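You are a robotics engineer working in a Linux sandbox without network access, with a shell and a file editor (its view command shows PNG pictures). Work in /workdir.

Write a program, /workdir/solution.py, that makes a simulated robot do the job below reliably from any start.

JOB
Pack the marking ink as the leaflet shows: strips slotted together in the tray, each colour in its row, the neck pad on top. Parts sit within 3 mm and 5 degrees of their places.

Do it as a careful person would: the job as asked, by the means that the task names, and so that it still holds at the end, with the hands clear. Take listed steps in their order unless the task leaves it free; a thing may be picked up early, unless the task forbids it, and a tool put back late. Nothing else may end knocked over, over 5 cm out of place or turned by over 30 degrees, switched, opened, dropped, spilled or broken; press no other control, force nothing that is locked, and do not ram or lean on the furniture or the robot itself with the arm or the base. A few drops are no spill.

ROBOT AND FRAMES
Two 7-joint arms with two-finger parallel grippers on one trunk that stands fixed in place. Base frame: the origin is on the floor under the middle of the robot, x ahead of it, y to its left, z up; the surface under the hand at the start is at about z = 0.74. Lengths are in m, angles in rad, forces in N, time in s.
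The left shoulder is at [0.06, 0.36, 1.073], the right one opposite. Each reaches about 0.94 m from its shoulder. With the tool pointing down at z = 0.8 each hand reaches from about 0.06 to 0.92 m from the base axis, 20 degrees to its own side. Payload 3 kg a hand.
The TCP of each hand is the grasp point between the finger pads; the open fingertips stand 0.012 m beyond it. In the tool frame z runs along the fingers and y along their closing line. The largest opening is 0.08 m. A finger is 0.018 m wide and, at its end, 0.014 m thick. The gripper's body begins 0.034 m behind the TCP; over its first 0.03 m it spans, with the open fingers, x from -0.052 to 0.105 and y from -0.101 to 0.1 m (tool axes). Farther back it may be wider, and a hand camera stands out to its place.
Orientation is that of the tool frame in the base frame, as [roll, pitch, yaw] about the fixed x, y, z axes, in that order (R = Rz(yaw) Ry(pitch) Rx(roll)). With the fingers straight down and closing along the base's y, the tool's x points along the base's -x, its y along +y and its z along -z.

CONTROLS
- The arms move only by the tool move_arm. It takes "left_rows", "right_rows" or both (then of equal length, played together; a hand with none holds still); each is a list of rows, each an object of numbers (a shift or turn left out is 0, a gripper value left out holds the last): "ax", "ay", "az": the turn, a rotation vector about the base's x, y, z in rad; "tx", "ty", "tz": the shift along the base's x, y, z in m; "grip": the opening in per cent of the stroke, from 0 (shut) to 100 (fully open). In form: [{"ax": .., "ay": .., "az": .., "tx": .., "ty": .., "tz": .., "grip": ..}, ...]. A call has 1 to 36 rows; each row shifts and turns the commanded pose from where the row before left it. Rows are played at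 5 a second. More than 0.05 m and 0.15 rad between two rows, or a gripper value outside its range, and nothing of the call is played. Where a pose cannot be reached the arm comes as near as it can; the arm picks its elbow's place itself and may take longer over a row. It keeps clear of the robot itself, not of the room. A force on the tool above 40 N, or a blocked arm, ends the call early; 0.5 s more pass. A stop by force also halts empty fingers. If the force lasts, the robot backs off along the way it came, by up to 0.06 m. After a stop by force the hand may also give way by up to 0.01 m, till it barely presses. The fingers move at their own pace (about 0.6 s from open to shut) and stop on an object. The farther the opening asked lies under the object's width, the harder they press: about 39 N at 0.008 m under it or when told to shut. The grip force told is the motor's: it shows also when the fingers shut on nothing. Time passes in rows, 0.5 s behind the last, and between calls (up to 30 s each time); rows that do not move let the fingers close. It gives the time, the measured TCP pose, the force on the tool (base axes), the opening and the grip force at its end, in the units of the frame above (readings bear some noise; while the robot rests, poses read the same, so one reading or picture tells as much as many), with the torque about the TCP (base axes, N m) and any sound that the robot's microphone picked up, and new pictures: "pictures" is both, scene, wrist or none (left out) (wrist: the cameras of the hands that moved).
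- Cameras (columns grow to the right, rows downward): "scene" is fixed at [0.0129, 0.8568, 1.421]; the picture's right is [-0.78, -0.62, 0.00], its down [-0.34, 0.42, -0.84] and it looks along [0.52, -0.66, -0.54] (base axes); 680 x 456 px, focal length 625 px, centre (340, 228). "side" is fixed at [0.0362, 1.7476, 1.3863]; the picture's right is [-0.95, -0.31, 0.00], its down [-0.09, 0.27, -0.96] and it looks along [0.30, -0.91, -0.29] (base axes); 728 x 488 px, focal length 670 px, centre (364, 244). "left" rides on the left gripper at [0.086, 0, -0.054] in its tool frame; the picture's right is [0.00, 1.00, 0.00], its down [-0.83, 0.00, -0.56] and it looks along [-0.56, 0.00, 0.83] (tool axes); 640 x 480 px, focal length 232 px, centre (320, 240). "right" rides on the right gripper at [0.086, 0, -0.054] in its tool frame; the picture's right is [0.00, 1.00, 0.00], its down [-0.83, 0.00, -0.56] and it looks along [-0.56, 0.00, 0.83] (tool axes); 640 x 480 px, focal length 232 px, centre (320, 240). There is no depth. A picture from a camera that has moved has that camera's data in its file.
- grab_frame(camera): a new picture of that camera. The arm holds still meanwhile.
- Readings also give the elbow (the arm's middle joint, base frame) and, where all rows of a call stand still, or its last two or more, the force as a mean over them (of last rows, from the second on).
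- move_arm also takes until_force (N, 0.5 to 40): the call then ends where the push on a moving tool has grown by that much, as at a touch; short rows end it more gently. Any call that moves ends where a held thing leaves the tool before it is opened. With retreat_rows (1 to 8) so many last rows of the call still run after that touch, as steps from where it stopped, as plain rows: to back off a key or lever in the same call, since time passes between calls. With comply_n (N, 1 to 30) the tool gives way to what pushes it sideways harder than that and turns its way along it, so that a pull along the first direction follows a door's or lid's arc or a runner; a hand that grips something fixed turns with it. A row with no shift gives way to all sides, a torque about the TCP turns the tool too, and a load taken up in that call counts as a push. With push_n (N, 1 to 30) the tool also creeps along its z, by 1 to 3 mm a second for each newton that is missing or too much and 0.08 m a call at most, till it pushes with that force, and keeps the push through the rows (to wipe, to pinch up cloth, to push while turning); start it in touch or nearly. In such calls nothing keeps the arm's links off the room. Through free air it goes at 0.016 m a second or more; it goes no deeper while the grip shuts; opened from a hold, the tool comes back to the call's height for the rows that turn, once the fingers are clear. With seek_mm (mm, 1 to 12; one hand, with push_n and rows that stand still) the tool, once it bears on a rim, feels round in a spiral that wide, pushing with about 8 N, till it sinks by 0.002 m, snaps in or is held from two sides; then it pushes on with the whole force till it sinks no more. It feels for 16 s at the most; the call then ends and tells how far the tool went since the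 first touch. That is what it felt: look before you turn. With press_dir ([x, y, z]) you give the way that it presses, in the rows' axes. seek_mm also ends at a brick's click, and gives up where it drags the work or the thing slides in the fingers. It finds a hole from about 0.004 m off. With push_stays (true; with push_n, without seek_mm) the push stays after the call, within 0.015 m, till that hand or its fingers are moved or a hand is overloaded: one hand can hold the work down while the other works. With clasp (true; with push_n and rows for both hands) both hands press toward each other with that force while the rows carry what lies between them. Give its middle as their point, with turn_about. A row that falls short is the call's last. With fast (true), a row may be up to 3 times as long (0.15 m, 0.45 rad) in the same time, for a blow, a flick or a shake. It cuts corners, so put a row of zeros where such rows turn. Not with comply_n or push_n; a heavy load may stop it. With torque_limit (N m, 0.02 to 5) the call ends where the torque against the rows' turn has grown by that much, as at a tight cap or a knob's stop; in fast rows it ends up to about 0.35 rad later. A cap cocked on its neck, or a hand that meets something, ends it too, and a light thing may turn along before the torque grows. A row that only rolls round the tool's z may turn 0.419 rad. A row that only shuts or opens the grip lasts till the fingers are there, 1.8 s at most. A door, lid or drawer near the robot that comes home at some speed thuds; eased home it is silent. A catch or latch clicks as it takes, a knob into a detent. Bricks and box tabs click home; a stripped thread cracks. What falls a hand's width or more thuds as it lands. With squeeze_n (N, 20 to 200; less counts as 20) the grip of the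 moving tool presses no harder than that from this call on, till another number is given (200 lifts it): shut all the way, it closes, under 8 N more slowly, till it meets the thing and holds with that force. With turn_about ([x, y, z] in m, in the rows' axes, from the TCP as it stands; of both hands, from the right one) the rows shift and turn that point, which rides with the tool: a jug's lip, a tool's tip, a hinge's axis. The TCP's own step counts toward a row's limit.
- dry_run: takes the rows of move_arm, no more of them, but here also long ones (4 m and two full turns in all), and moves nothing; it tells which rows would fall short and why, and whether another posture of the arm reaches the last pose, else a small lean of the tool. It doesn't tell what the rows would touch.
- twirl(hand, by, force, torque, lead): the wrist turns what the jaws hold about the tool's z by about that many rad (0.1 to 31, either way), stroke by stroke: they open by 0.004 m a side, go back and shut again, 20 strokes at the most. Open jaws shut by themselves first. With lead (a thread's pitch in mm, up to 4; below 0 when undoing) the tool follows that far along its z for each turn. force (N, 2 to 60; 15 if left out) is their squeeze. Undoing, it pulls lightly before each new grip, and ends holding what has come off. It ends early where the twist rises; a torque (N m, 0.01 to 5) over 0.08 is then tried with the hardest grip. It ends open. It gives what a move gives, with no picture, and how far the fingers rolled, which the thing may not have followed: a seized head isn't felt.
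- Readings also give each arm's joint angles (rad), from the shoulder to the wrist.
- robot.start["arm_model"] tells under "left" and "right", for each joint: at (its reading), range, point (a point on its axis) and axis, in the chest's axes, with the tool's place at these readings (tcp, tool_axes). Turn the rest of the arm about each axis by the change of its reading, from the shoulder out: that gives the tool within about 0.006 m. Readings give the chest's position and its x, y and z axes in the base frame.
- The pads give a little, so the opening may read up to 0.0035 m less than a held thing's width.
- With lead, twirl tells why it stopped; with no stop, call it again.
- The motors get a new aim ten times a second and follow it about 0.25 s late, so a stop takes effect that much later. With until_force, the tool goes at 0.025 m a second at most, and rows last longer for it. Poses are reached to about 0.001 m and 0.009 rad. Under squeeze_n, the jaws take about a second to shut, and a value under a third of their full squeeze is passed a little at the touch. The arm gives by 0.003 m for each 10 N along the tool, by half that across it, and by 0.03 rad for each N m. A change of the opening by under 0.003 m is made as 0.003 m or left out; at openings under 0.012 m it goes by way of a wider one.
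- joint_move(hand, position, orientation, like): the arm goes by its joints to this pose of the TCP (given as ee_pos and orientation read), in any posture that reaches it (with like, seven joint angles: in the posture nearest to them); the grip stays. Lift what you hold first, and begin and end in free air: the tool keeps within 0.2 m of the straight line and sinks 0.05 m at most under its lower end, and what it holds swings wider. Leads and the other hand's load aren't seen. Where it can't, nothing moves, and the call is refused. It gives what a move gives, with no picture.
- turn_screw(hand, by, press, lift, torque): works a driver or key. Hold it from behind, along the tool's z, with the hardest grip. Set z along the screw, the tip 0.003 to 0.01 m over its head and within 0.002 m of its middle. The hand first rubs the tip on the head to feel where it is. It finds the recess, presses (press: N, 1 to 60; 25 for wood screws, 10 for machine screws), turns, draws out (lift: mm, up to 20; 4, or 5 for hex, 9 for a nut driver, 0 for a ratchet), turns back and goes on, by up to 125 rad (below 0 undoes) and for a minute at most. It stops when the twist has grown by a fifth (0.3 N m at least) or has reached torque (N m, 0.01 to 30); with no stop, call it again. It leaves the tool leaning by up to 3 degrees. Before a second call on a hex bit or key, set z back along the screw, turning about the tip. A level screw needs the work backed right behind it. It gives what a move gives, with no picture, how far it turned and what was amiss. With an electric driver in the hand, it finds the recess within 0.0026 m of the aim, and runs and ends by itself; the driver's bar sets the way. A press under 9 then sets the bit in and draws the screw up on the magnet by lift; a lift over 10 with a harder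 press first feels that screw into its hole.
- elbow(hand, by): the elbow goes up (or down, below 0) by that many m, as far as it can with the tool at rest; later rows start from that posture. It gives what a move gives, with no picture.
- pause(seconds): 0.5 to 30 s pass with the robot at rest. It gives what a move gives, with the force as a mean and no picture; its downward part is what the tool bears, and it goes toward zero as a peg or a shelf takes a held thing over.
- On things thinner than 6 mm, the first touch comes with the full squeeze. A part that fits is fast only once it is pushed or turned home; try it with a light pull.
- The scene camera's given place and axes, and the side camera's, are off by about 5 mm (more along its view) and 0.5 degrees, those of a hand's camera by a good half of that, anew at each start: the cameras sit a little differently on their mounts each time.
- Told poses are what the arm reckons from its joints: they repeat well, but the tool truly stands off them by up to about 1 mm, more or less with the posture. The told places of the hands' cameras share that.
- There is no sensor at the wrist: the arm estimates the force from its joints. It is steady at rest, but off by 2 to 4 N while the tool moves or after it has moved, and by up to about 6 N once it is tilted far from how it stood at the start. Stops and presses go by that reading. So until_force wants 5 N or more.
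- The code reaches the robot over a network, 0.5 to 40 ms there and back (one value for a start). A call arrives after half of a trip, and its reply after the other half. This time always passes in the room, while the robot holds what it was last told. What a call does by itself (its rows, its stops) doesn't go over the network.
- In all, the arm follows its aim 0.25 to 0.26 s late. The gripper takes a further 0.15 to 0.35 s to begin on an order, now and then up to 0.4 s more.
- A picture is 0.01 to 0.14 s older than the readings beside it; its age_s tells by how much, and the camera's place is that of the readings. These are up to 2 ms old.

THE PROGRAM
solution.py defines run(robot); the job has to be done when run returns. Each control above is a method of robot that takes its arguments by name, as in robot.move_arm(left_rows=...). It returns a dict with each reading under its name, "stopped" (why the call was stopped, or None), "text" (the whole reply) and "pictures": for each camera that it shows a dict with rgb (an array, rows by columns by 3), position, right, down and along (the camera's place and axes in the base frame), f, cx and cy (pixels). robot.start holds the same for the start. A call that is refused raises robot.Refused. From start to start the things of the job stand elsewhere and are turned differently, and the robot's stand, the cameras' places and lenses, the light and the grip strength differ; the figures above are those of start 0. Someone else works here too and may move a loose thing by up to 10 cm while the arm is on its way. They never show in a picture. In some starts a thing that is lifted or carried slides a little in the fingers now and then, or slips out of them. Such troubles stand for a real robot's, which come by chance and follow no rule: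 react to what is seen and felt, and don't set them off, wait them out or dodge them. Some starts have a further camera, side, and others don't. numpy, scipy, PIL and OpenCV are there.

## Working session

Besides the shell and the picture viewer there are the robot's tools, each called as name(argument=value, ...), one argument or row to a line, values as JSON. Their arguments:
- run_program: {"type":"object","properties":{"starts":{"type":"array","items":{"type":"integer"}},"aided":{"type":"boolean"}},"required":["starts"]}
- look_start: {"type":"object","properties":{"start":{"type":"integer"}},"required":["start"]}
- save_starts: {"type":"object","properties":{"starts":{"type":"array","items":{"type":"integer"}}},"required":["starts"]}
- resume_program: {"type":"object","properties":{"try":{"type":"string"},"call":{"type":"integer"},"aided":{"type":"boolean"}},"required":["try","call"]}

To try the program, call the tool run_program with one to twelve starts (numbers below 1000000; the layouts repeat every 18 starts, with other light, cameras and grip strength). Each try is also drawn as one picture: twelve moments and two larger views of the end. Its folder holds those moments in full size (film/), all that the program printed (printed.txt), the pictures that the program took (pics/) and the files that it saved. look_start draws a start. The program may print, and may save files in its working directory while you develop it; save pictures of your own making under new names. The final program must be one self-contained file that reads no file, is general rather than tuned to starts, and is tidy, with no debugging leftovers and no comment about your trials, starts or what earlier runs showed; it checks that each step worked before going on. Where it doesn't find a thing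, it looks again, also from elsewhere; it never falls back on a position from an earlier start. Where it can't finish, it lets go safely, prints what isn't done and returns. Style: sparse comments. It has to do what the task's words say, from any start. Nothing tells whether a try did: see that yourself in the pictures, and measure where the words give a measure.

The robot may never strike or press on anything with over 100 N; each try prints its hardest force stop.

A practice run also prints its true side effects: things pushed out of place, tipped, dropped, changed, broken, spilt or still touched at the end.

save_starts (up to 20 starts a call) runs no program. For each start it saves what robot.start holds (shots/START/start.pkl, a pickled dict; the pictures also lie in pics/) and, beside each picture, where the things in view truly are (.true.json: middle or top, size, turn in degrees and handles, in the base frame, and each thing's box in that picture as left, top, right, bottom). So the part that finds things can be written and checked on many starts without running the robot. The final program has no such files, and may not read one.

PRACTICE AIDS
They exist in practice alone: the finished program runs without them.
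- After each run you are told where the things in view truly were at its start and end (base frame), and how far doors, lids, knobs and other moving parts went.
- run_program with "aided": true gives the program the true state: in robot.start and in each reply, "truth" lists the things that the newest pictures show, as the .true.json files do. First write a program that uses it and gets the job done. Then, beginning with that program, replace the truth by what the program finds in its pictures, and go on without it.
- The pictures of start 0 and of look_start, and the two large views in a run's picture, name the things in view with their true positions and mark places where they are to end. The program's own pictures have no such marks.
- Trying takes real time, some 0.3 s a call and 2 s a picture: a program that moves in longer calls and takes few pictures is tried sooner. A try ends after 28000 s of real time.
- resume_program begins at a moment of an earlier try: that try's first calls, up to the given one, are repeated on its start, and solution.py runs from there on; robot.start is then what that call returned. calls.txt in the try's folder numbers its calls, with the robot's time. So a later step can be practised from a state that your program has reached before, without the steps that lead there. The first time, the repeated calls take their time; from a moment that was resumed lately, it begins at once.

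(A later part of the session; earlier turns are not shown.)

run_program(
  starts=[0],
  aided=true,
)

```text
start 0: the program ran to its end; ended at 89 s after 62 calls; force stops 0; side effects: none; picture: runs/002_start0/film.png
truly, at the start (base frame, m): bottle tray middle [0.623, 0.146, 0.775], turned 7.0 degrees; long strip middle [0.591, 0.471, 0.785], turned -93.0 degrees; long strip middle [0.631, 0.469, 0.785], turned -93.0 degrees; short strip middle [0.471, 0.478, 0.785], turned -93.0 degrees; short strip middle [0.511, 0.476, 0.785], turned -93.0 degrees; short strip middle [0.551, 0.474, 0.785], turned -93.0 degrees; black marking ink bottle middle [0.359, -0.191, 0.788], turned 109.0 degrees; black marking ink bottle middle [0.641, -0.145, 0.788], turned 147.0 degrees; black marking ink bottle middle [0.541, -0.025, 0.788], turned 42.0 degrees; blue marking ink bottle middle [0.56, -0.262, 0.788], turned 59.0 degrees; blue marking ink bottle middle [0.434, -0.04, 0.788], turned 154.0 degrees; blue marking ink bottle middle [0.755, -0.304, 0.788], turned 13.0 degrees; red marking ink bottle middle [0.347, -0.057, 0.788], turned -23.0 degrees; red marking ink bottle middle [0.818, -0.097, 0.788], turned 54.0 degrees; red marking ink bottle middle [0.562, -0.11, 0.788], turned -119.0 degrees; green marking ink bottle middle [0.69, -0.242, 0.788], turned -178.0 degrees
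truly, at the end (base frame, m): bottle tray middle [0.623, 0.146, 0.775], turned 7.0 degrees; long strip middle [0.591, 0.471, 0.785], turned -93.0 degrees; long strip middle [0.631, 0.469, 0.785], turned -93.0 degrees; short strip middle [0.471, 0.478, 0.785], turned -93.0 degrees; short strip middle [0.511, 0.476, 0.785], turned -93.0 degrees; short strip middle [0.551, 0.474, 0.785], turned -93.0 degrees; black marking ink bottle middle [0.359, -0.191, 0.788], turned 109.0 degrees; black marking ink bottle middle [0.641, -0.145, 0.788], turned 147.0 degrees; black marking ink bottle middle [0.541, -0.025, 0.788], turned 42.0 degrees; blue marking ink bottle middle [0.56, -0.262, 0.788], turned 59.0 degrees; blue marking ink bottle middle [0.434, -0.04, 0.788], turned 154.0 degrees; blue marking ink bottle middle [0.755, -0.304, 0.788], turned 13.0 degrees; red marking ink bottle middle [0.347, -0.057, 0.788], turned -23.0 degrees; red marking ink bottle middle [0.818, -0.097, 0.788], turned 54.0 degrees; red marking ink bottle middle [0.562, -0.11, 0.788], turned -119.0 degrees; green marking ink bottle middle [0.69, -0.242, 0.788], turned -178.0 degrees
rking ink bottle', 'centre': [0.562, -0.11, 0.788], 'size': [0.04, 0.04, 0.096], 'yaw': -119.0, 'tilt': 0, 'foot_top_z': [0.74, 0.836]}, {'name': 'green marking ink bottle', 'centre': [0.69, -0.242, 0.788], 'size': [0.04, 0.04, 0.096], 'yaw': -178.0, 'tilt': 0, 'foot_top_z': [0.74, 0.836]}]}
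left go [0.66 0.3  0.98] err [-0.0003 -0.0002 -0.0004] [-0.0013  0.002   0.0057] None 30.8
left go [0.74 0.2  0.94] err [-0.0002 -0.0008  0.    ] [ 0.0053 -0.      0.0032] None 32.6
left go [0.74 0.32 0.94] err [-0.0001  0.0011  0.0003] [-0.0063  0.004  -0.0026] None 34.4
left go [0.551 0.474 0.9  ] err [ 0.0002 -0.0006 -0.0011] [-0.0007 -0.003  -0.0024] None 36.9
left go [0.551 0.474 0.93 ] err [0.0005 0.0003 0.001 ] [ 0.0015  0.0029 -0.0042] None 38.7
left go [0.461 0.474 0.86 ] err [-0.0003 -0.0004 -0.0007] [-0.0007 -0.002   0.0056] None 40.5
left go [0.551 0.474 0.9  ] err [-0.0002 -0.0003 -0.0008] [0.     0.0006 0.0014] None 44.5
left go [0.551 0.474 0.93 ] err [-0.0008 -0.0006  0.0003] [ 0.003  -0.0005 -0.0014] None 46.5
left go [0.551 0.474 0.9  ] err [-0.0006 -0.0009 -0.0005] [-0.0001  0.007  -0.0024] None 50.7
left go [0.551 0.474 0.9  ] err [-0.0009  0.0016 -0.0011] [-0.0092 -0.0031 -0.0004] None 54.6
left go [0.45 0.3  0.95] err [-0.0004  0.0006  0.0004] [-0.0004 -0.     -0.0036] None 58.8
left go [0.385 0.19  0.87 ] err [ 0.0004 -0.0001  0.0005] [-0.0004 -0.     -0.0016] None 60.9
left go [0.385 0.19  0.9  ] err [-0.0007  0.0003 -0.0004] [-0.0005  0.008   0.0069] None 62.9
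left go [0.385 0.19  0.83 ] err [ 0.0002 -0.0004 -0.0007] [ 0.0046 -0.004  -0.0056] None 64.6
left go [0.385 0.19  0.87 ] err [ 0.0006 -0.0005 -0.0003] [-0.002   0.0016  0.0056] None 68.6
left go [0.4  0.45 1.05] err [-0.0008  0.0002  0.0011] [-0.0004  0.002  -0.0036] None 72.6
right go [ 0.5  -0.15  1.05] err [ 0.      0.0011 -0.0004] [-0.0004  0.001  -0.0014] None 75.0
right go [ 0.434 -0.04   0.9  ] err [-0.0001  0.0005  0.0002] [-0.0006 -0.005   0.0036] None 77.1
right go [ 0.434 -0.04   0.86 ] err [ 0.0002 -0.0008  0.0003] [ 0.0016  0.005  -0.0036] None 78.3
right go [ 0.434 -0.04   0.88 ] err [ 0.0001  0.0009 -0.0005] [0.003  0.0016 0.0024] None 82.3
right go [ 0.56  -0.262  0.88 ] err [ 0.0004  0.0003 -0.0008] [-0.0046 -0.     -0.0016] None 86.3
right go [ 0.36 -0.19  0.88] err [-0.0006  0.0001 -0.0001] [-0.0006 -0.     -0.0016] None 88.7
right hand would fall short: row 1 (row 1: the arm is stretched; short by 0.111 m and 0.0 rad; no clear posture reaches the last pose from here)
```

```bash
cd /workdir; ls -R runs | head -80; cut -c1-600 runs/002_start0/printed.txt | head -70; head -20 runs/002_start0/calls.txt
```

```text
runs:
002_start0

runs/002_start0:
calls.txt
film
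film.png
log.pkl
pics
printed.txt
solution.py

runs/002_start0/film:
00_0s.png
01_5s.png
02_17s.png
03_23s.png
04_29s.png
05_40s.png
06_46s.png
07_61s.png
08_69s.png
09_75s.png
10_89s.png
11_89s.png

runs/002_start0/pics:
000_left.json
000_left.png
000_right.json
000_right.png
000_scene.json
000_scene.png
000_side.json
000_side.png
004_left.json
004_left.png
006_left.json
006_left.png
009_left.json
009_left.png
011_left.json
011_left.png
014_left.json
014_left.png
016_left.json
016_left.png
019_left.json
019_left.png
021_left.json
021_left.png
024_left.json
024_left.png
026_left.json
026_left.png
028_left.json
028_left.png
031_left.json
031_left.png
033_left.json
033_left.png
035_left.json
035_left.png
038_left.json
038_left.png
040_left.json
040_left.png
043_left.json
043_left.png
045_left.json
045_left.png
048_left.json
048_left.png
052_left.json
052_left.png
054_left.json
054_left.png
056_left.json
056_left.png
059_left.json
/workdir/runs/002_start0 ['Refused', 'start']
[{'name': 'bottle tray', 'centre': [0.623, 0.146, 0.775], 'size': [0.193, 0.146, 0.07], 'yaw': 7.0, 'tilt': 0, 'foot_top_z': [0.74, 0.81]}, {'name': 'long strip', 'centre': [0.591, 0.471, 0.785], 'size': [0.183, 0.003, 0.066], 'yaw': -93.0, 'tilt': 0, 'foot_top_z': [0.752, 0.818]}, {'name': 'long strip', 'centre': [0.631, 0.469, 0.785], 'size': [0.183, 0.003, 0.066], 'yaw': -93.0, 'tilt': 0, 'foot_top_z': [0.752, 0.818]}, {'name': 'short strip', 'centre': [0.471, 0.478, 0.785], 'size': [0.136, 0.003, 0.066], 'yaw': -93.0, 'tilt': 0, 'foot_top_z': [0.752, 0.818]}, {'name': 'short strip', 'centr
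right go [ 0.45 -0.35  1.1 ] err [ 0.0005 -0.0004 -0.0003] [-0.0004 -0.     -0.0004] None 2.4
clock: 2.4
left_ee_pos: [0.4496, 0.322, 1.075]
left_orientation: [-3.141, -0.002, -3.141]
left_contact_force: [0.6, 0.0, 1.3]
left_wrist_torque: [0.0, 0.16, 0.03]
left_grip_width: 0.0799
left_grip_force: 0.0
left_joint angles: [0.052, -0.483, 0.042, 2.548, 0.021, 1.079, 0.079]
left_elbow: [-0.0139, 0.3599, 1.391]
right_ee_pos: [0.4505, -0.3504, 1.0997]
right_orientation: [-3.142, 0.0, 3.142]
right_contact_force: [0.9, -0.6, 0.6]
right_wrist_torque: [0.0, 0.18, -0.09]
right_grip_width: 0.0799
right_grip_force: 0.0
right_joint angles: [0.099, -0.508, -0.068, 2.501, -0.035, 1.147, 0.056]
right_elbow: [-0.0211, -0.3741, 1.3891]
right joints allow a turn about the tool's z of: [2.967, -4.712]
chest position: [-0.0001, 0.0001, 1.0733]
chest axes: [[1.0, -0.0001, 0.0], [0.0001, 1.0, 0.0], [0.0, 0.0, 1.0]]
left go [0.623 0.146 0.9  ] err [0.0002 0.0003 0.    ] [-0.0002 -0.002   0.0044] None 5.3
left go [0.623 0.146 0.93 ] err [ 0.     -0.0003 -0.0003] [-0.0021  0.0058  0.0002] None 7.1
left go [0.623 0.146 0.9  ] err [0.0001 0.     0.0007] [ 0.003  -0.0002 -0.0046] None 11.3
left go [0.623 0.146 0.93 ] err [ 0.0004 -0.0003  0.001 ] [-0.0021  0.0091  0.0003] None 13.1
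left go [0.623 0.146 0.9  ] err [ 0.0001 -0.0006  0.0001] [-0.0063 -0.0028 -0.0036] None 17.2
left go [0.623 0.146 0.9  ] err [ 0.0001 -0.0001 -0.0001] [-0.0004  0.0036 -0.0014] None 21.2
left go [0.623 0.146 0.93 ] err [-0.0001 -0.0004  0.    ] [-0.001   0.0002 -0.0042] None 23.4
left go [0.623 0.146 0.87 ] err [0.0003 0.0001 0.0003] [ 0.0002 -0.0025  0.0026] None 26.2
left go [0.653 0.146 0.85 ] err [-0.0001 -0.0001  0.0002] [-0.0057  0.0003 -0.0026] None 28.6
taken {'stopped': None, 'taken': '', 'truth': [{'name': 'bottle tray', 'centre': [0.623, 0.146, 0.775], 'size': [0.193, 0.146, 0.07], 'yaw': 7.0, 'tilt': 0, 'foot_top_z': [0.74, 0.81]}, {'name': 'long strip', 'centre': [0.591, 0.471, 0.785], 'size': [0.183, 0.003, 0.066], 'yaw': -93.0, 'tilt': 0, 'foot_top_z': [0.752, 0.818]}, {'name': 'long strip', 'centre': [0.631, 0.469, 0.785], 'size': [0.183, 0.003, 0.066], 'yaw': -93.0, 'tilt': 0, 'foot_top_z': [0.752, 0.818]}, {'name': 'short strip', 'centre': [0.471, 0.478, 0.785], 'size': [0.136, 0.003, 0.066], 'yaw': -93.0, 'tilt': 0, 'foot_top_z': [
left go [0.66 0.3  0.98] err [-0.0003 -0.0002 -0.0004] [-0.0013  0.002   0.0057] None 30.8
left go [0.74 0.2  0.94] err [-0.0002 -0.0008  0.    ] [ 0.0053 -0.      0.0032] None 32.6
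left go [0.74 0.32 0.94] err [-0.0001  0.0011  0.0003] [-0.0063  0.004  -0.0026] None 34.4
left go [0.551 0.474 0.9  ] err [ 0.0002 -0.0006 -0.0011] [-0.0007 -0.003  -0.0024] None 36.9
left go [0.551 0.474 0.93 ] err [0.0005 0.0003 0.001 ] [ 0.0015  0.0029 -0.0042] None 38.7
left go [0.461 0.474 0.86 ] err [-0.0003 -0.0004 -0.0007] [-0.0007 -0.002   0.0056] None 40.5
left go [0.551 0.474 0.9  ] err [-0.0002 -0.0003 -0.0008] [0.     0.0006 0.0014] None 44.5
left go [0.551 0.474 0.93 ] err [-0.0008 -0.0006  0.0003] [ 0.003  -0.0005 -0.0014] None 46.5
left go [0.551 0.474 0.9  ] err [-0.0006 -0.0009 -0.0005] [-0.0001  0.007  -0.0024] None 50.7
left go [0.551 0.474 0.9  ] err [-0.0009  0.0016 -0.0011] [-0.0092 -0.0031 -0.0004] None 54.6
left go [0.45 0.3  0.95] err [-0.0004  0.0006  0.0004] [-0.0004 -0.     -0.0036] None 58.8
left go [0.385 0.19  0.87 ] err [ 0.0004 -0.0001  0.0005] [-0.0004 -0.     -0.0016] None 60.9
left go [0.385 0.19  0.9  ] err [-0.0007  0.0003 -0.0004] [-0.0005  0.008   0.0069] None 62.9
left go [0.385 0.19  0.83 ] err [ 0.0002 -0.0004 -0.0007] [ 0.0046 -0.004  -0.0056] None 64.6
left go [0.385 0.19  0.87 ] err [ 0.0006 -0.0005 -0.0003] [-0.002   0.0016  0.0056] None 68.6
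left go [0.4  0.45 1.05] err [-0.0008  0.0002  0.0011] [-0.0004  0.002  -0.0036] None 72.6
right go [ 0.5  -0.15  1.05] err [ 0.      0.0011 -0.0004] [-0.0004  0.001  -0.0014] None 75.0
right go [ 0.434 -0.04   0.9  ] err [-0.0001  0.0005  0.0002] [-0.0006 -0.005   0.0036] None 77.1
right go [ 0.434 -0.04   0.86 ] err [ 0.0002 -0.0008  0.0003] [ 0.0016  0.005  -0.0036] None 78.3
right go [ 0.434 -0.04   0.88 ] err [ 0.0001  0.0009 -0.0005] [0.003  0.0016 0.0024] None 82.3
right go [ 0.56  -0.262  0.88 ] err [ 0.0004  0.0003 -0.0008] [-0.0046 -0.     -0.0016] None 86.3
right go [ 0.36 -0.19  0.88] err [-0.0006  0.0001 -0.0001] [-0.0006 -0.     -0.0016] None 88.7
right hand would fall short: row 1 (row 1: the arm is stretched; short by 0.111 m and 0.0 rad; no clear posture reaches the last pose from here)
1 2.4 s move_arm
2 5.3 s move_arm
3 5.3 s grab_frame
4 7.1 s move_arm
5 7.1 s grab_frame
6 11.3 s move_arm
7 11.3 s grab_frame
8 13.1 s move_arm
9 13.1 s grab_frame
10 17.2 s move_arm
11 17.3 s grab_frame
12 21.2 s move_arm
13 21.3 s grab_frame
14 23.4 s move_arm
15 23.4 s grab_frame
16 26.2 s move_arm
17 26.2 s grab_frame
18 28.6 s move_arm
19 28.6 s grab_frame
20 30.8 s move_arm
```

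View /workdir/runs/002_start0/film.png

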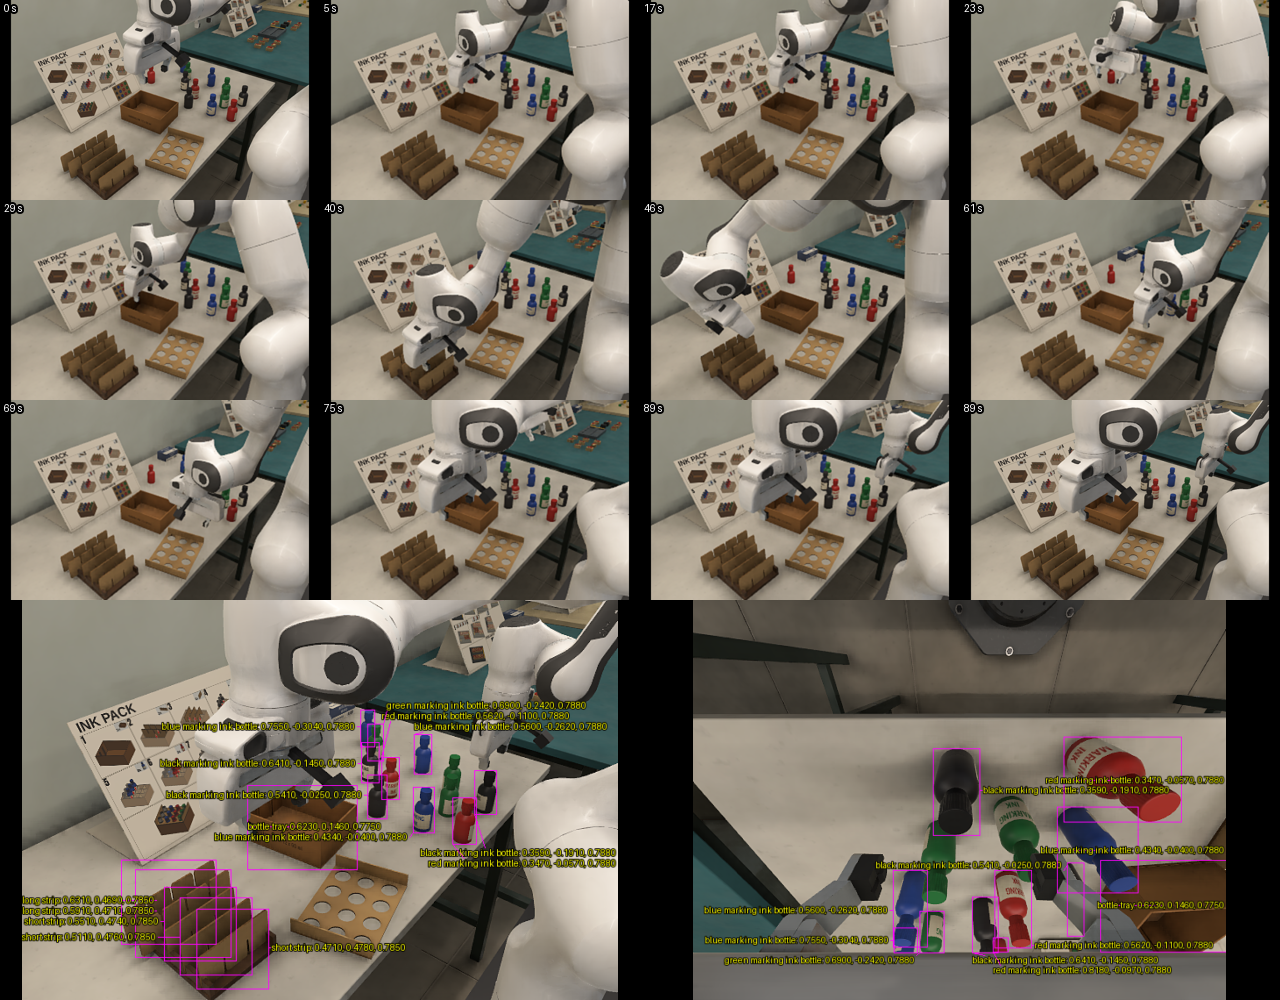

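```bash
cd /workdir && cat > mont.py <<'E'
import sys, cv2, numpy as np
def mont(ims, cols, out, scale=1):
    ims=[cv2.imread(i) if isinstance(i,str) else i for i in ims]
    h=max(i.shape[0] for i in ims); w=max(i.shape[1] for i in ims)
    rows=(len(ims)+cols-1)//cols
    W=np.zeros((rows*h,cols*w,3),np.uint8)
    for k,i in enumerate(ims):
        W[(k//cols)*h:(k//cols)*h+i.shape[0],(k%cols)*w:(k%cols)*w+i.shape[1]]=i
    if scale!=1: W=cv2.resize(W,None,fx=scale,fy=scale,interpolation=cv2.INTER_CUBIC if scale>1 else cv2.INTER_AREA)
    cv2.imwrite(out,W)
if __name__=='__main__':
    mont(sys.argv[3:],int(sys.argv[2]),sys.argv[1])
E
python3 - <<'E'
import pickle,cv2
from mont import mont
log=pickle.load(open('runs/002_start0/log.pkl','rb'))
print(log[0][1].keys(), {k:v for k,v in log[0][1]['pictures']['left'].items() if k!='rgb'})
for tag in ['tray','leaf','rack','pad','bottle']:
    ims=[list(r['pictures'].values())[0]['rgb'][...,::-1] for t,r in log if t==tag]
    mont(ims,3,f'v/{tag}.png')
E
```

```text
dict_keys(['stopped', 'text', 'taken', 'truth', 'pictures']) {'position': array([0.5375, 0.1362, 0.9548]), 'right': array([-1.157e-01,  9.933e-01, -8.000e-04]), 'down': array([0.8223, 0.0962, 0.5608]), 'along': array([ 0.5571,  0.0643, -0.828 ]), 'f': 231.7, 'cx': 320.0, 'cy': 240.0, 'age_s': 0.036}
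```

View /workdir/v/tray.png

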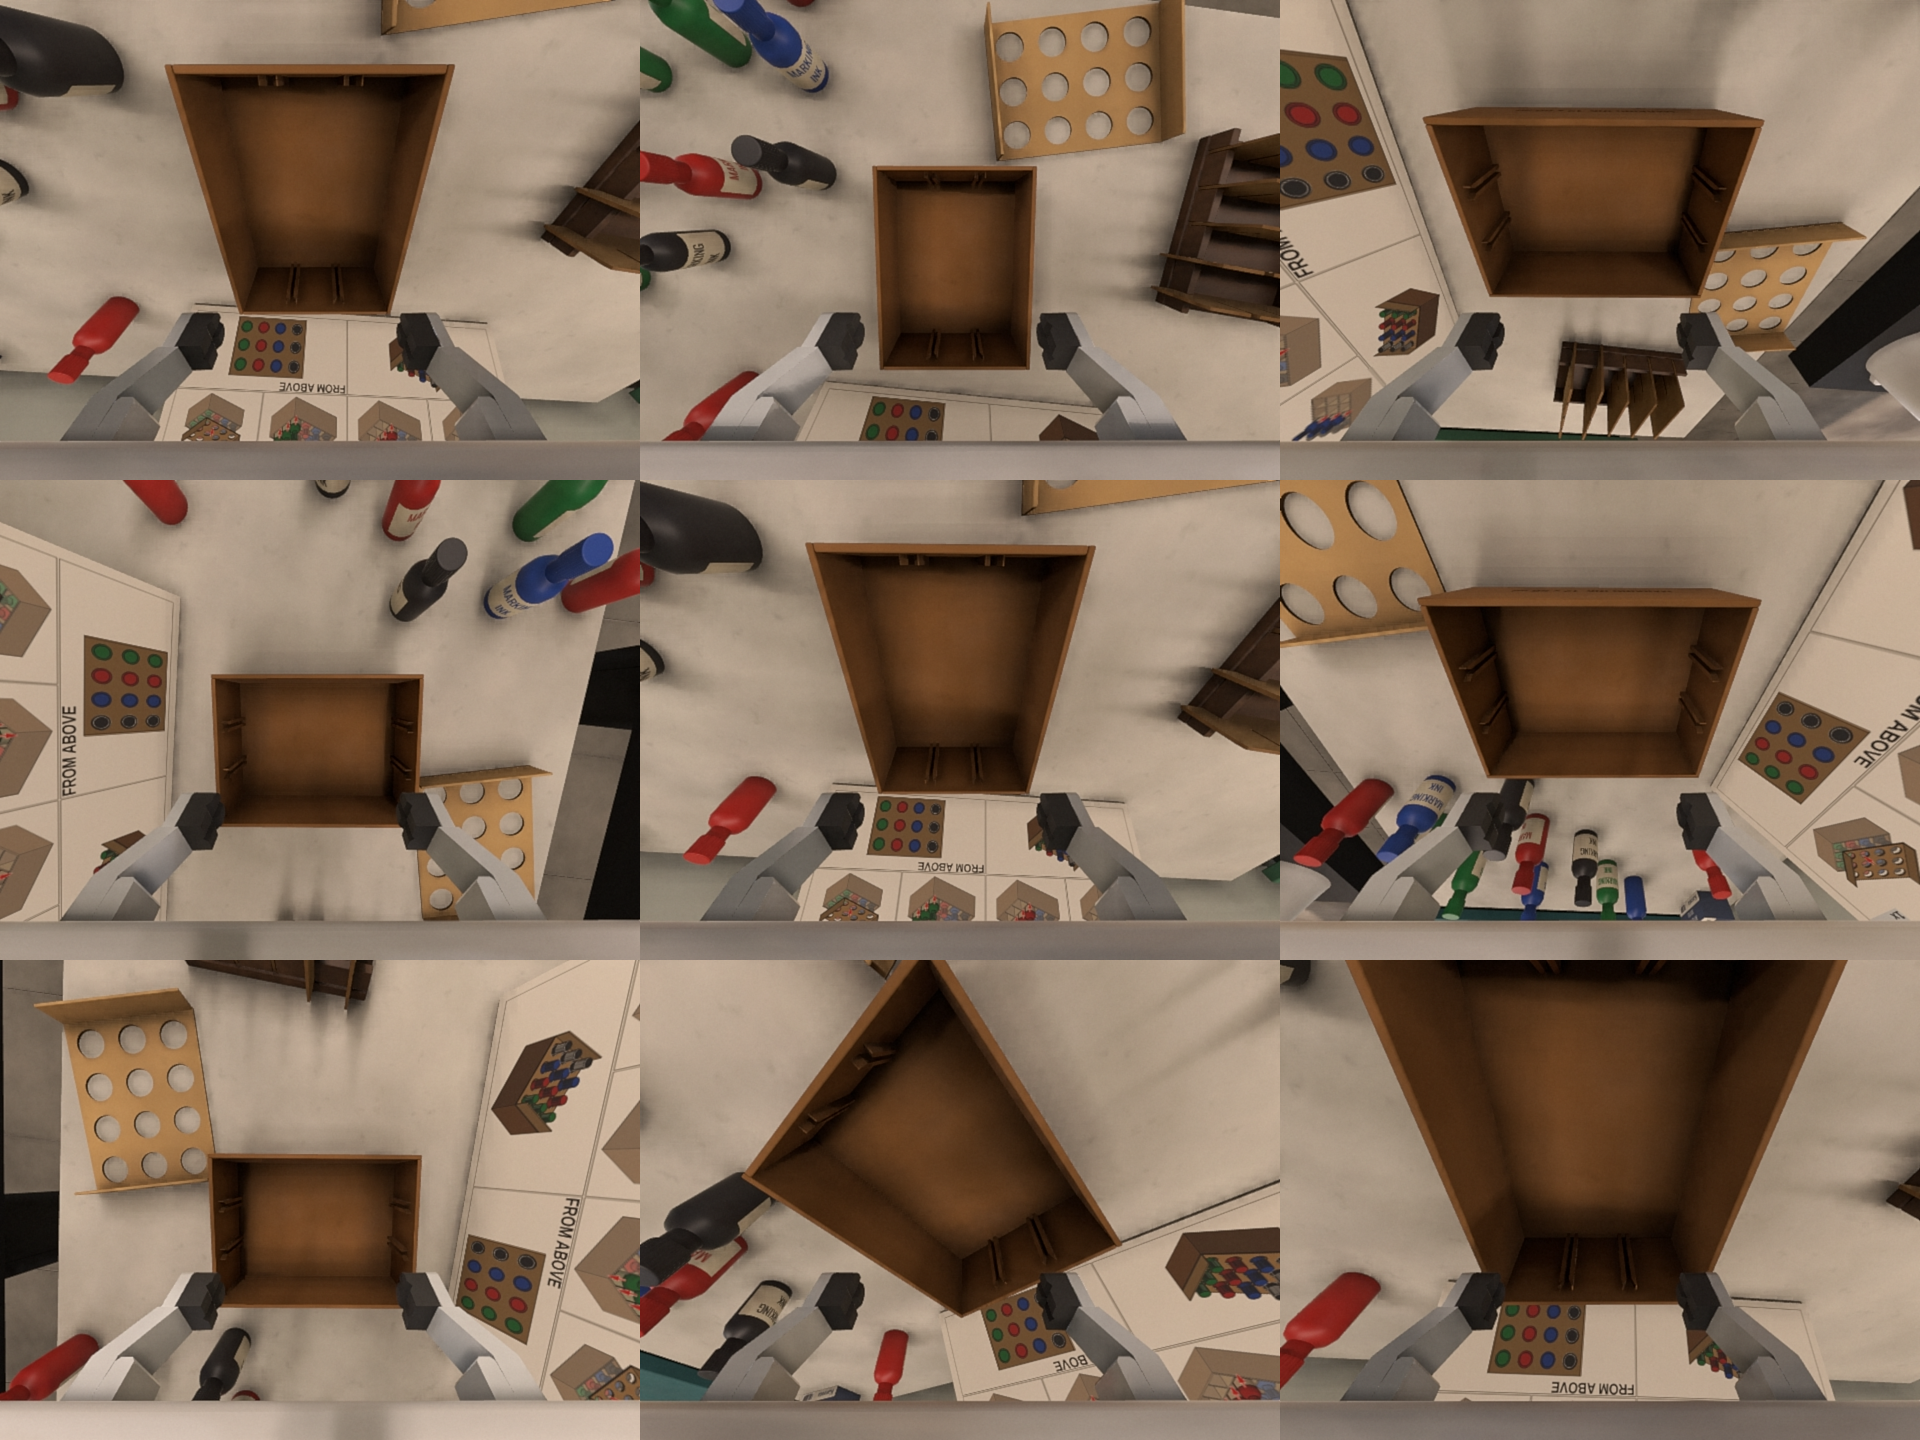

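View /workdir/v/leaf.png

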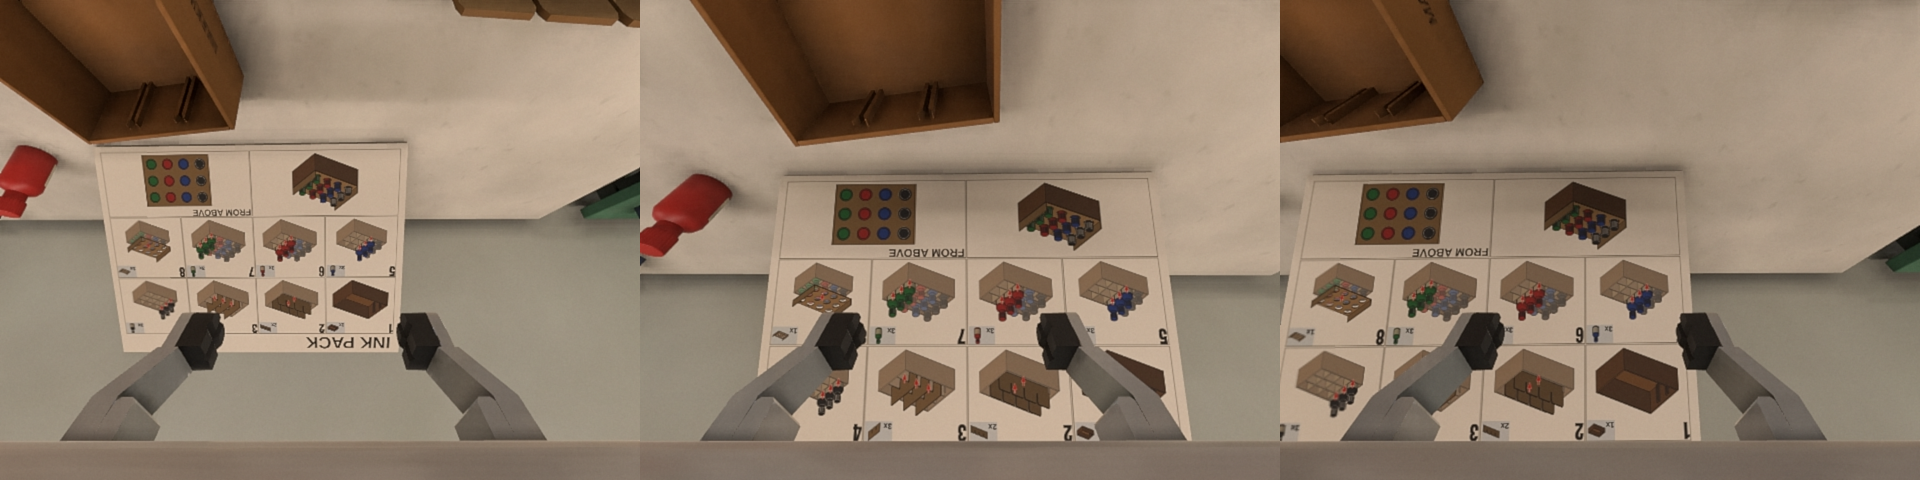

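View /workdir/v/rack.png

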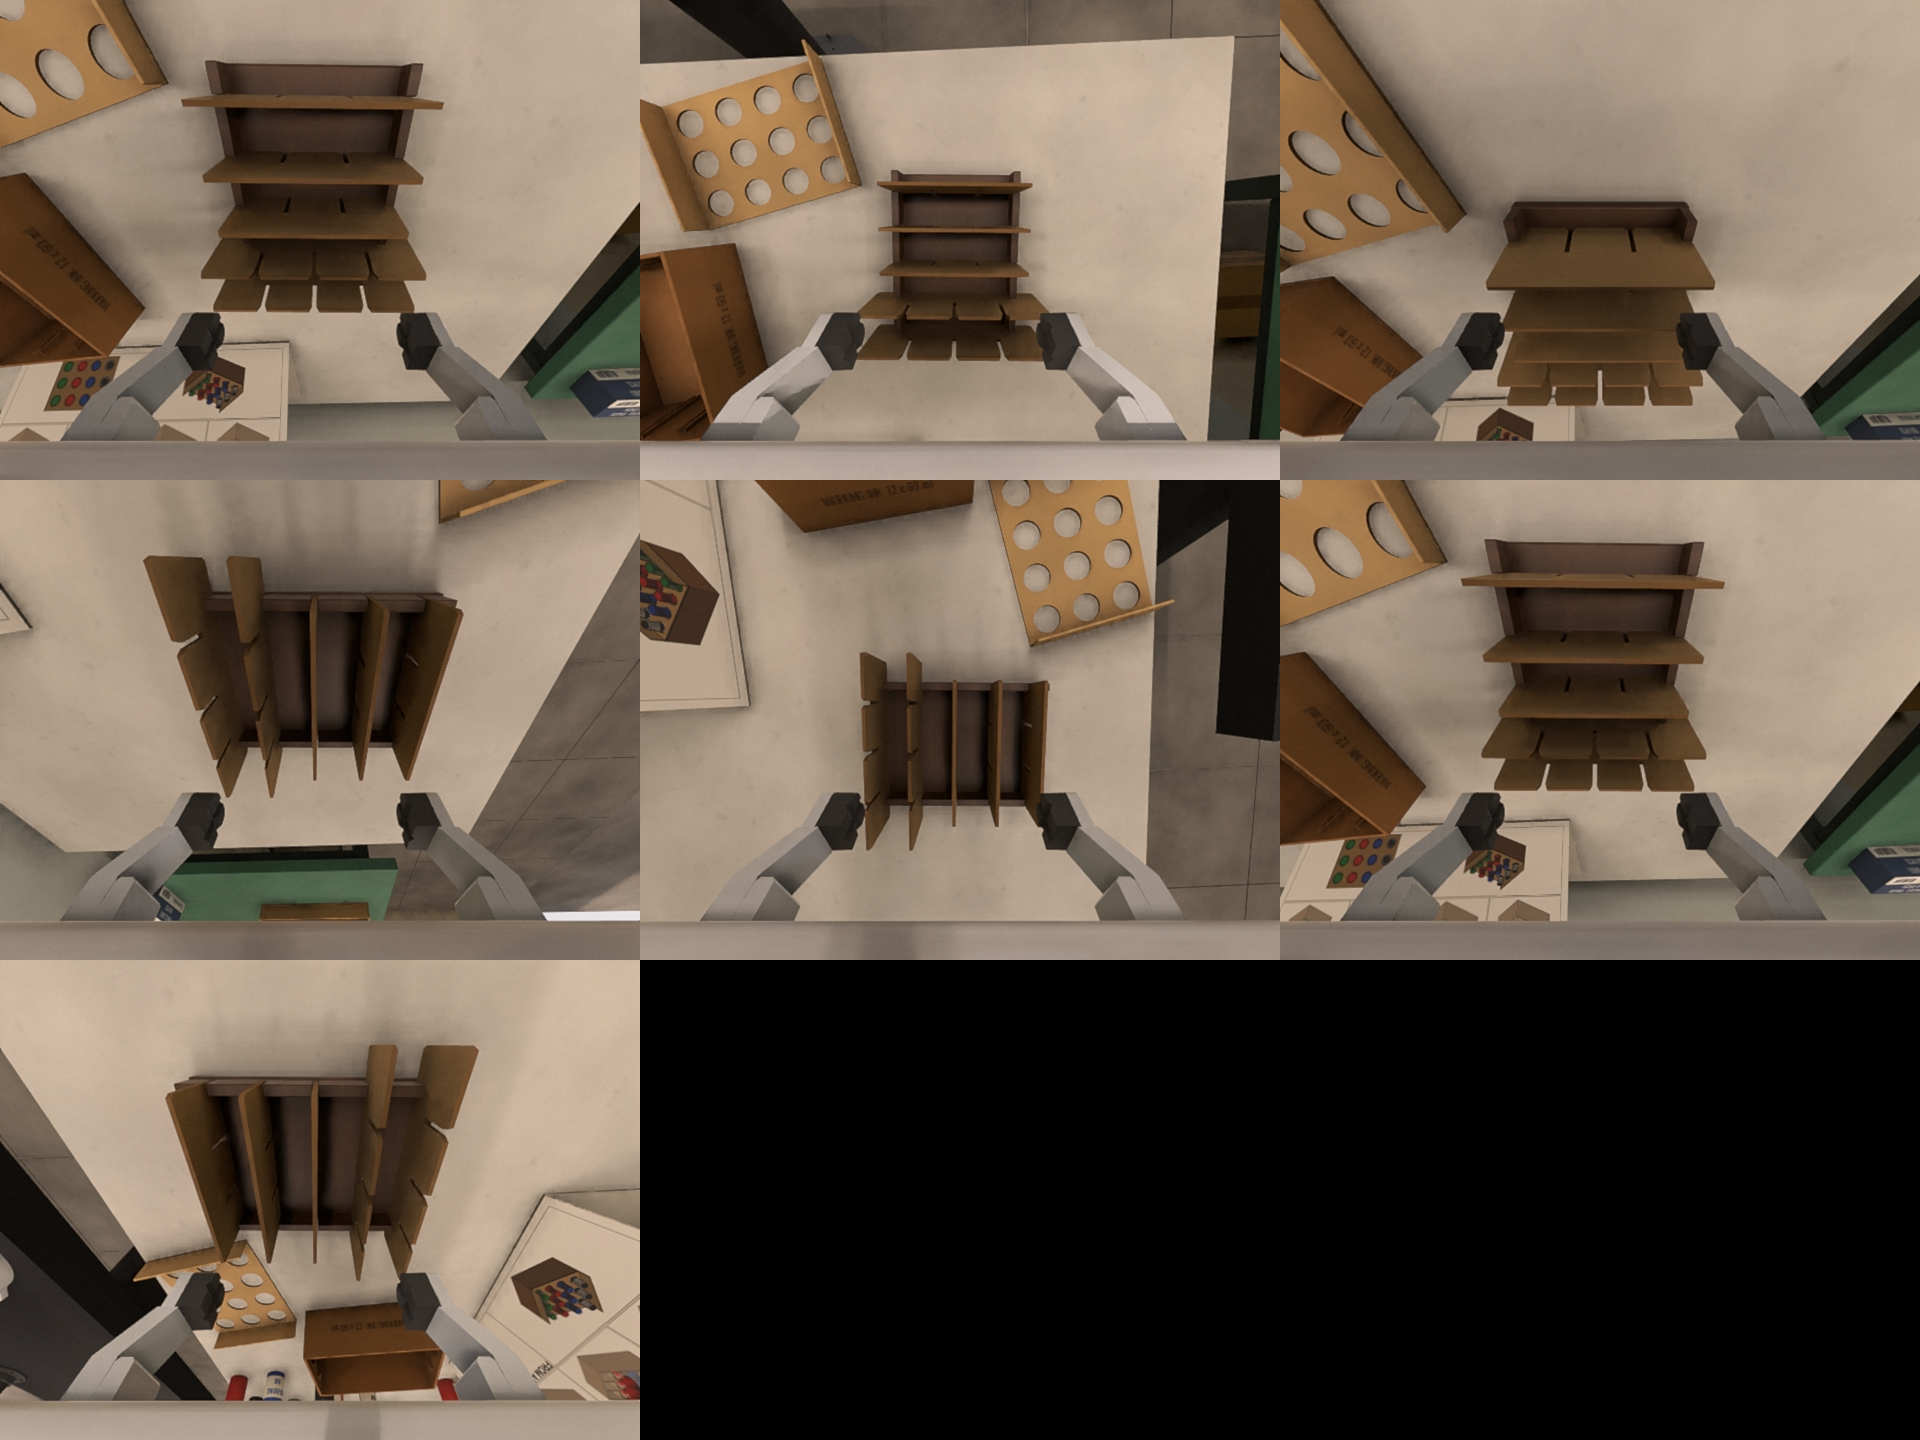

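View /workdir/v/pad.png

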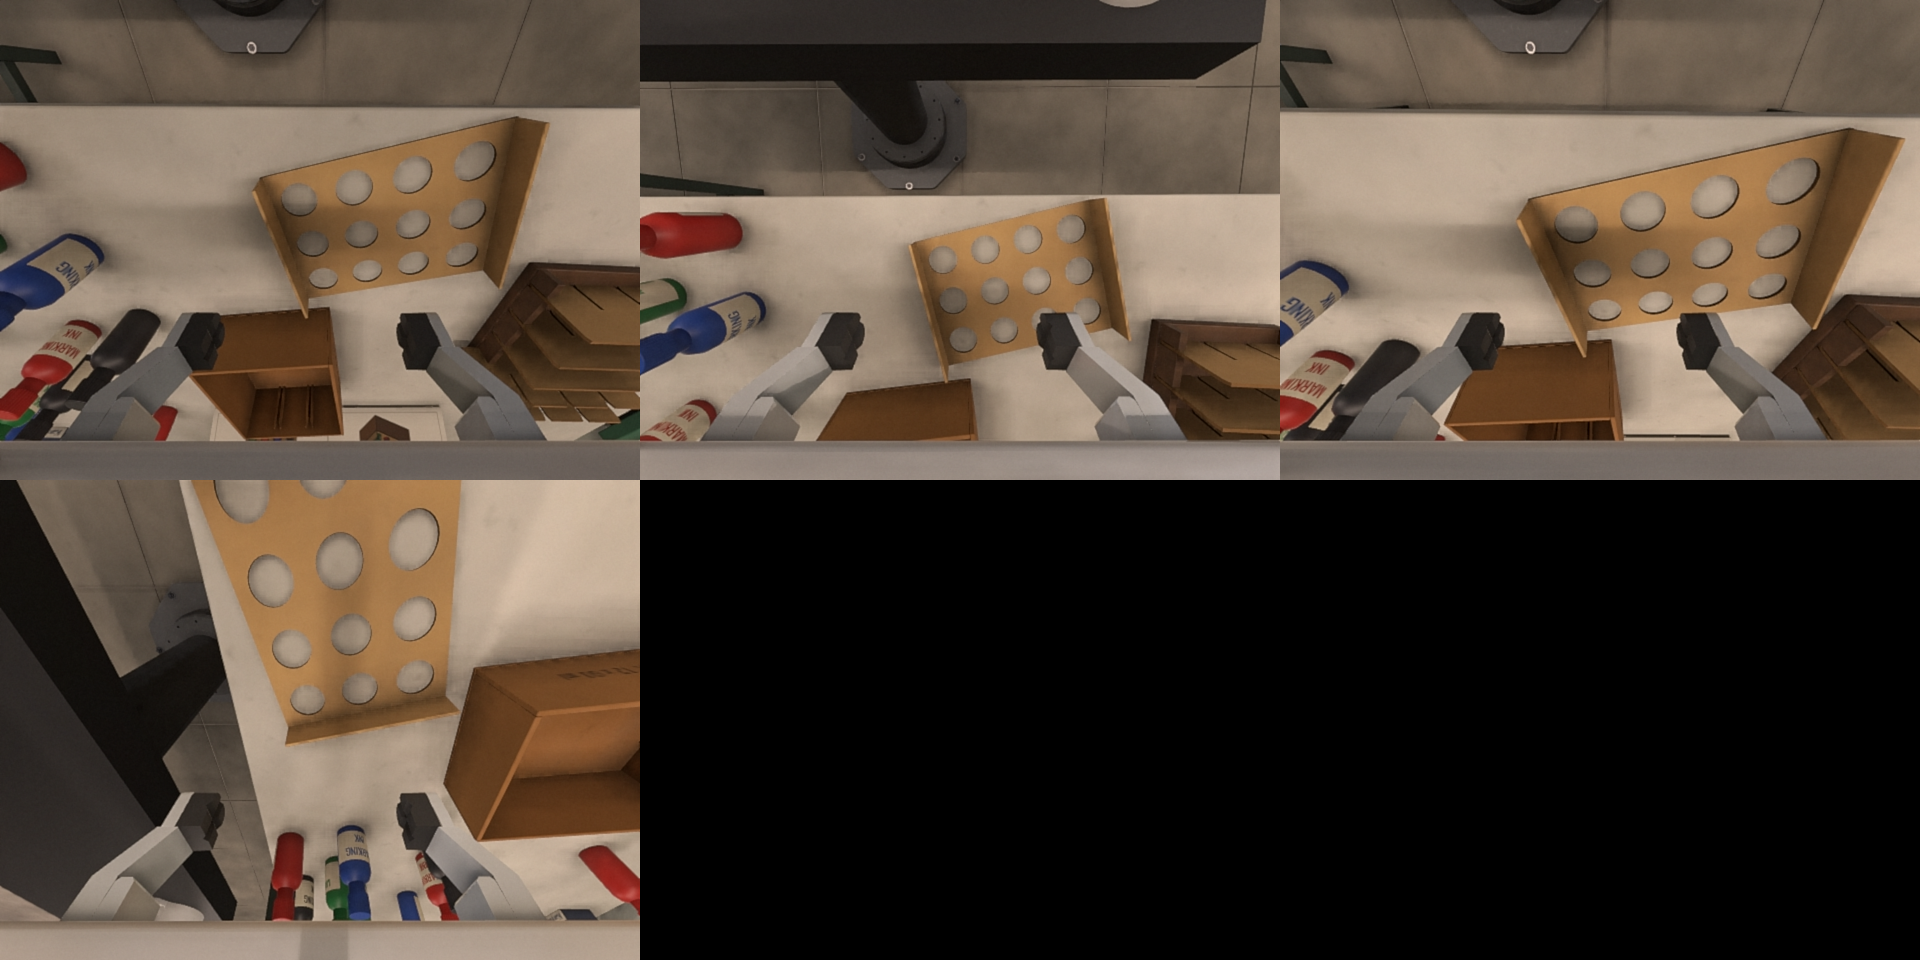

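View /workdir/v/bottle.png

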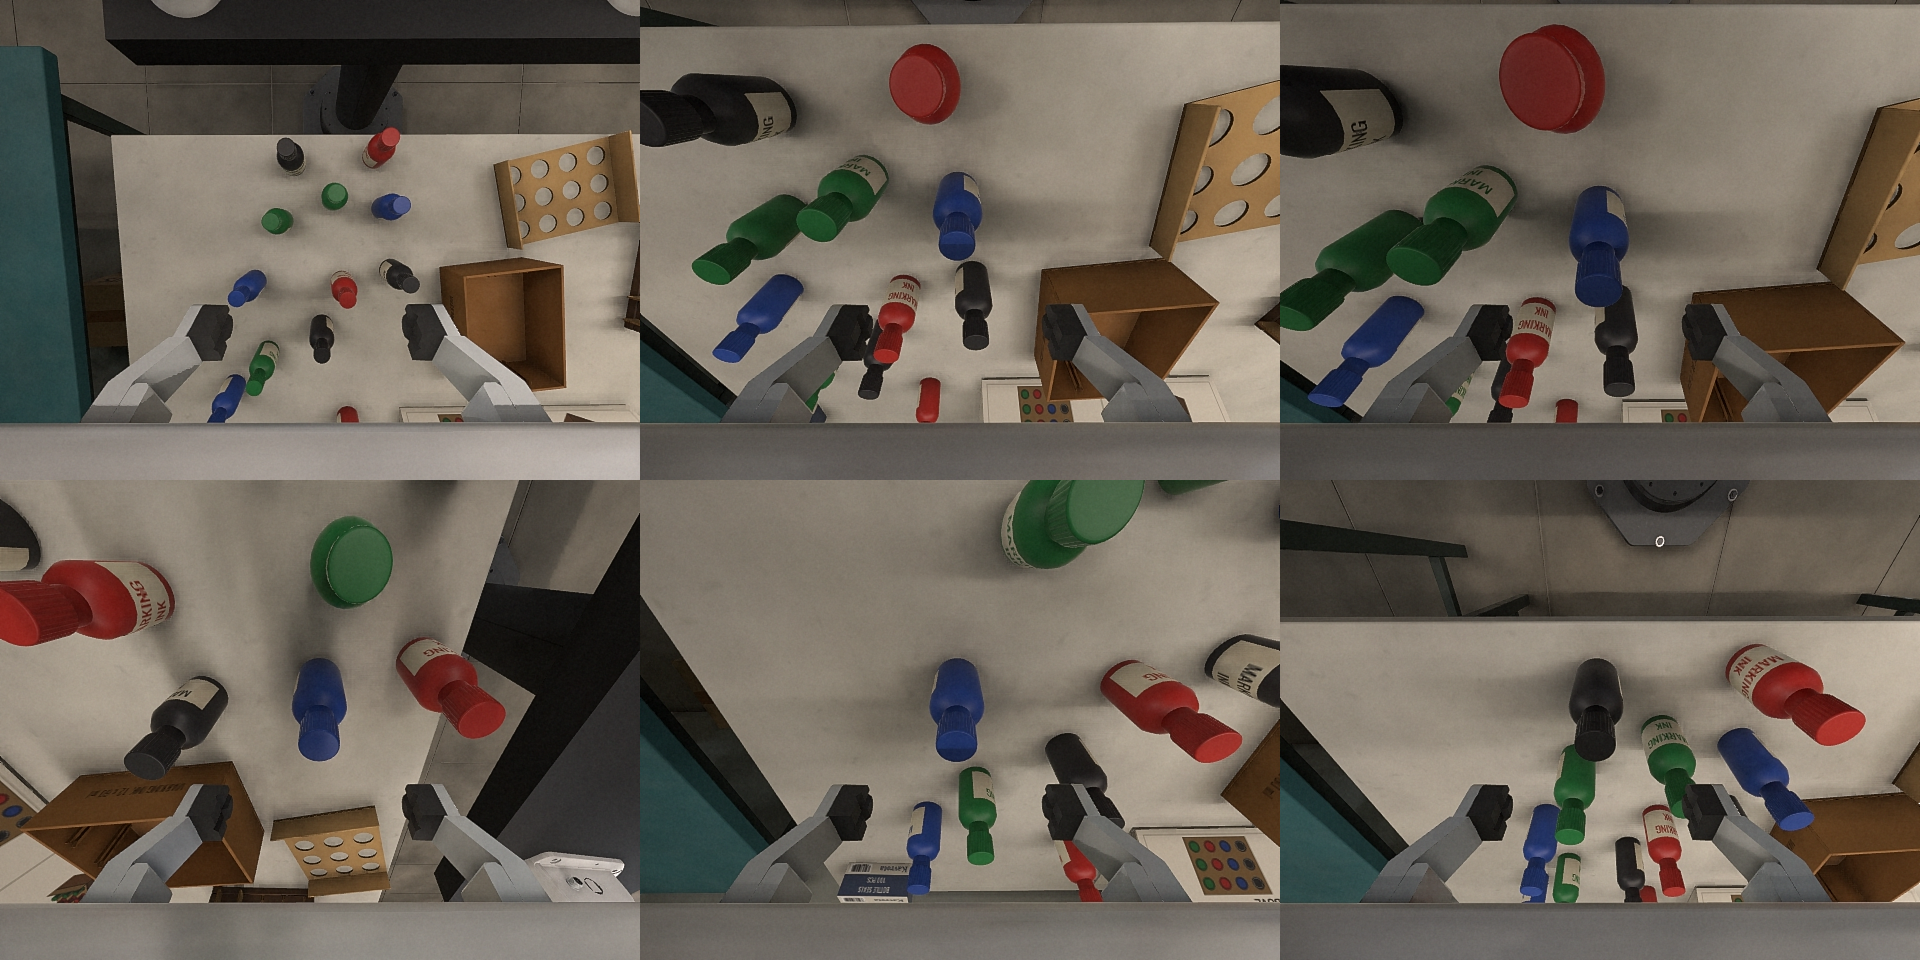

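```bash
cd /workdir && python3 - <<'E'
import pickle,cv2,numpy as np
from mont import mont
log=pickle.load(open('runs/002_start0/log.pkl','rb'))
I={}
for t,r in log: I.setdefault(t,[]).append(list(r['pictures'].values())[0]['rgb'][...,::-1])
def z(im,x0,y0,w,h,s,g=0.6):
    c=im[y0:y0+h,x0:x0+w].astype(np.float32)/255
    c=(c**g*255).astype(np.uint8)
    return cv2.resize(c,None,fx=s,fy=s,interpolation=cv2.INTER_CUBIC)
mont([z(I['tray'][8],230,250,160,110,6),z(I['tray'][7],130,60,160,130,6),z(I['leaf'][1],180,60,160,110,6),z(I['tray'][0],240,40,160,110,6)],2,'v/z1.png')
mont([z(I['rack'][2],200,190,240,230,4),z(I['rack'][0],190,130,240,200,4),z(I['rack'][3],130,60,240,260,4),z(I['pad'][0],400,240,240,200,4)],2,'v/z2.png')
mont([z(I['leaf'][1],110,160,450,290,4,1)[::-1,::-1]],1,'v/z3.png')
E
```

```text
(no output)
```

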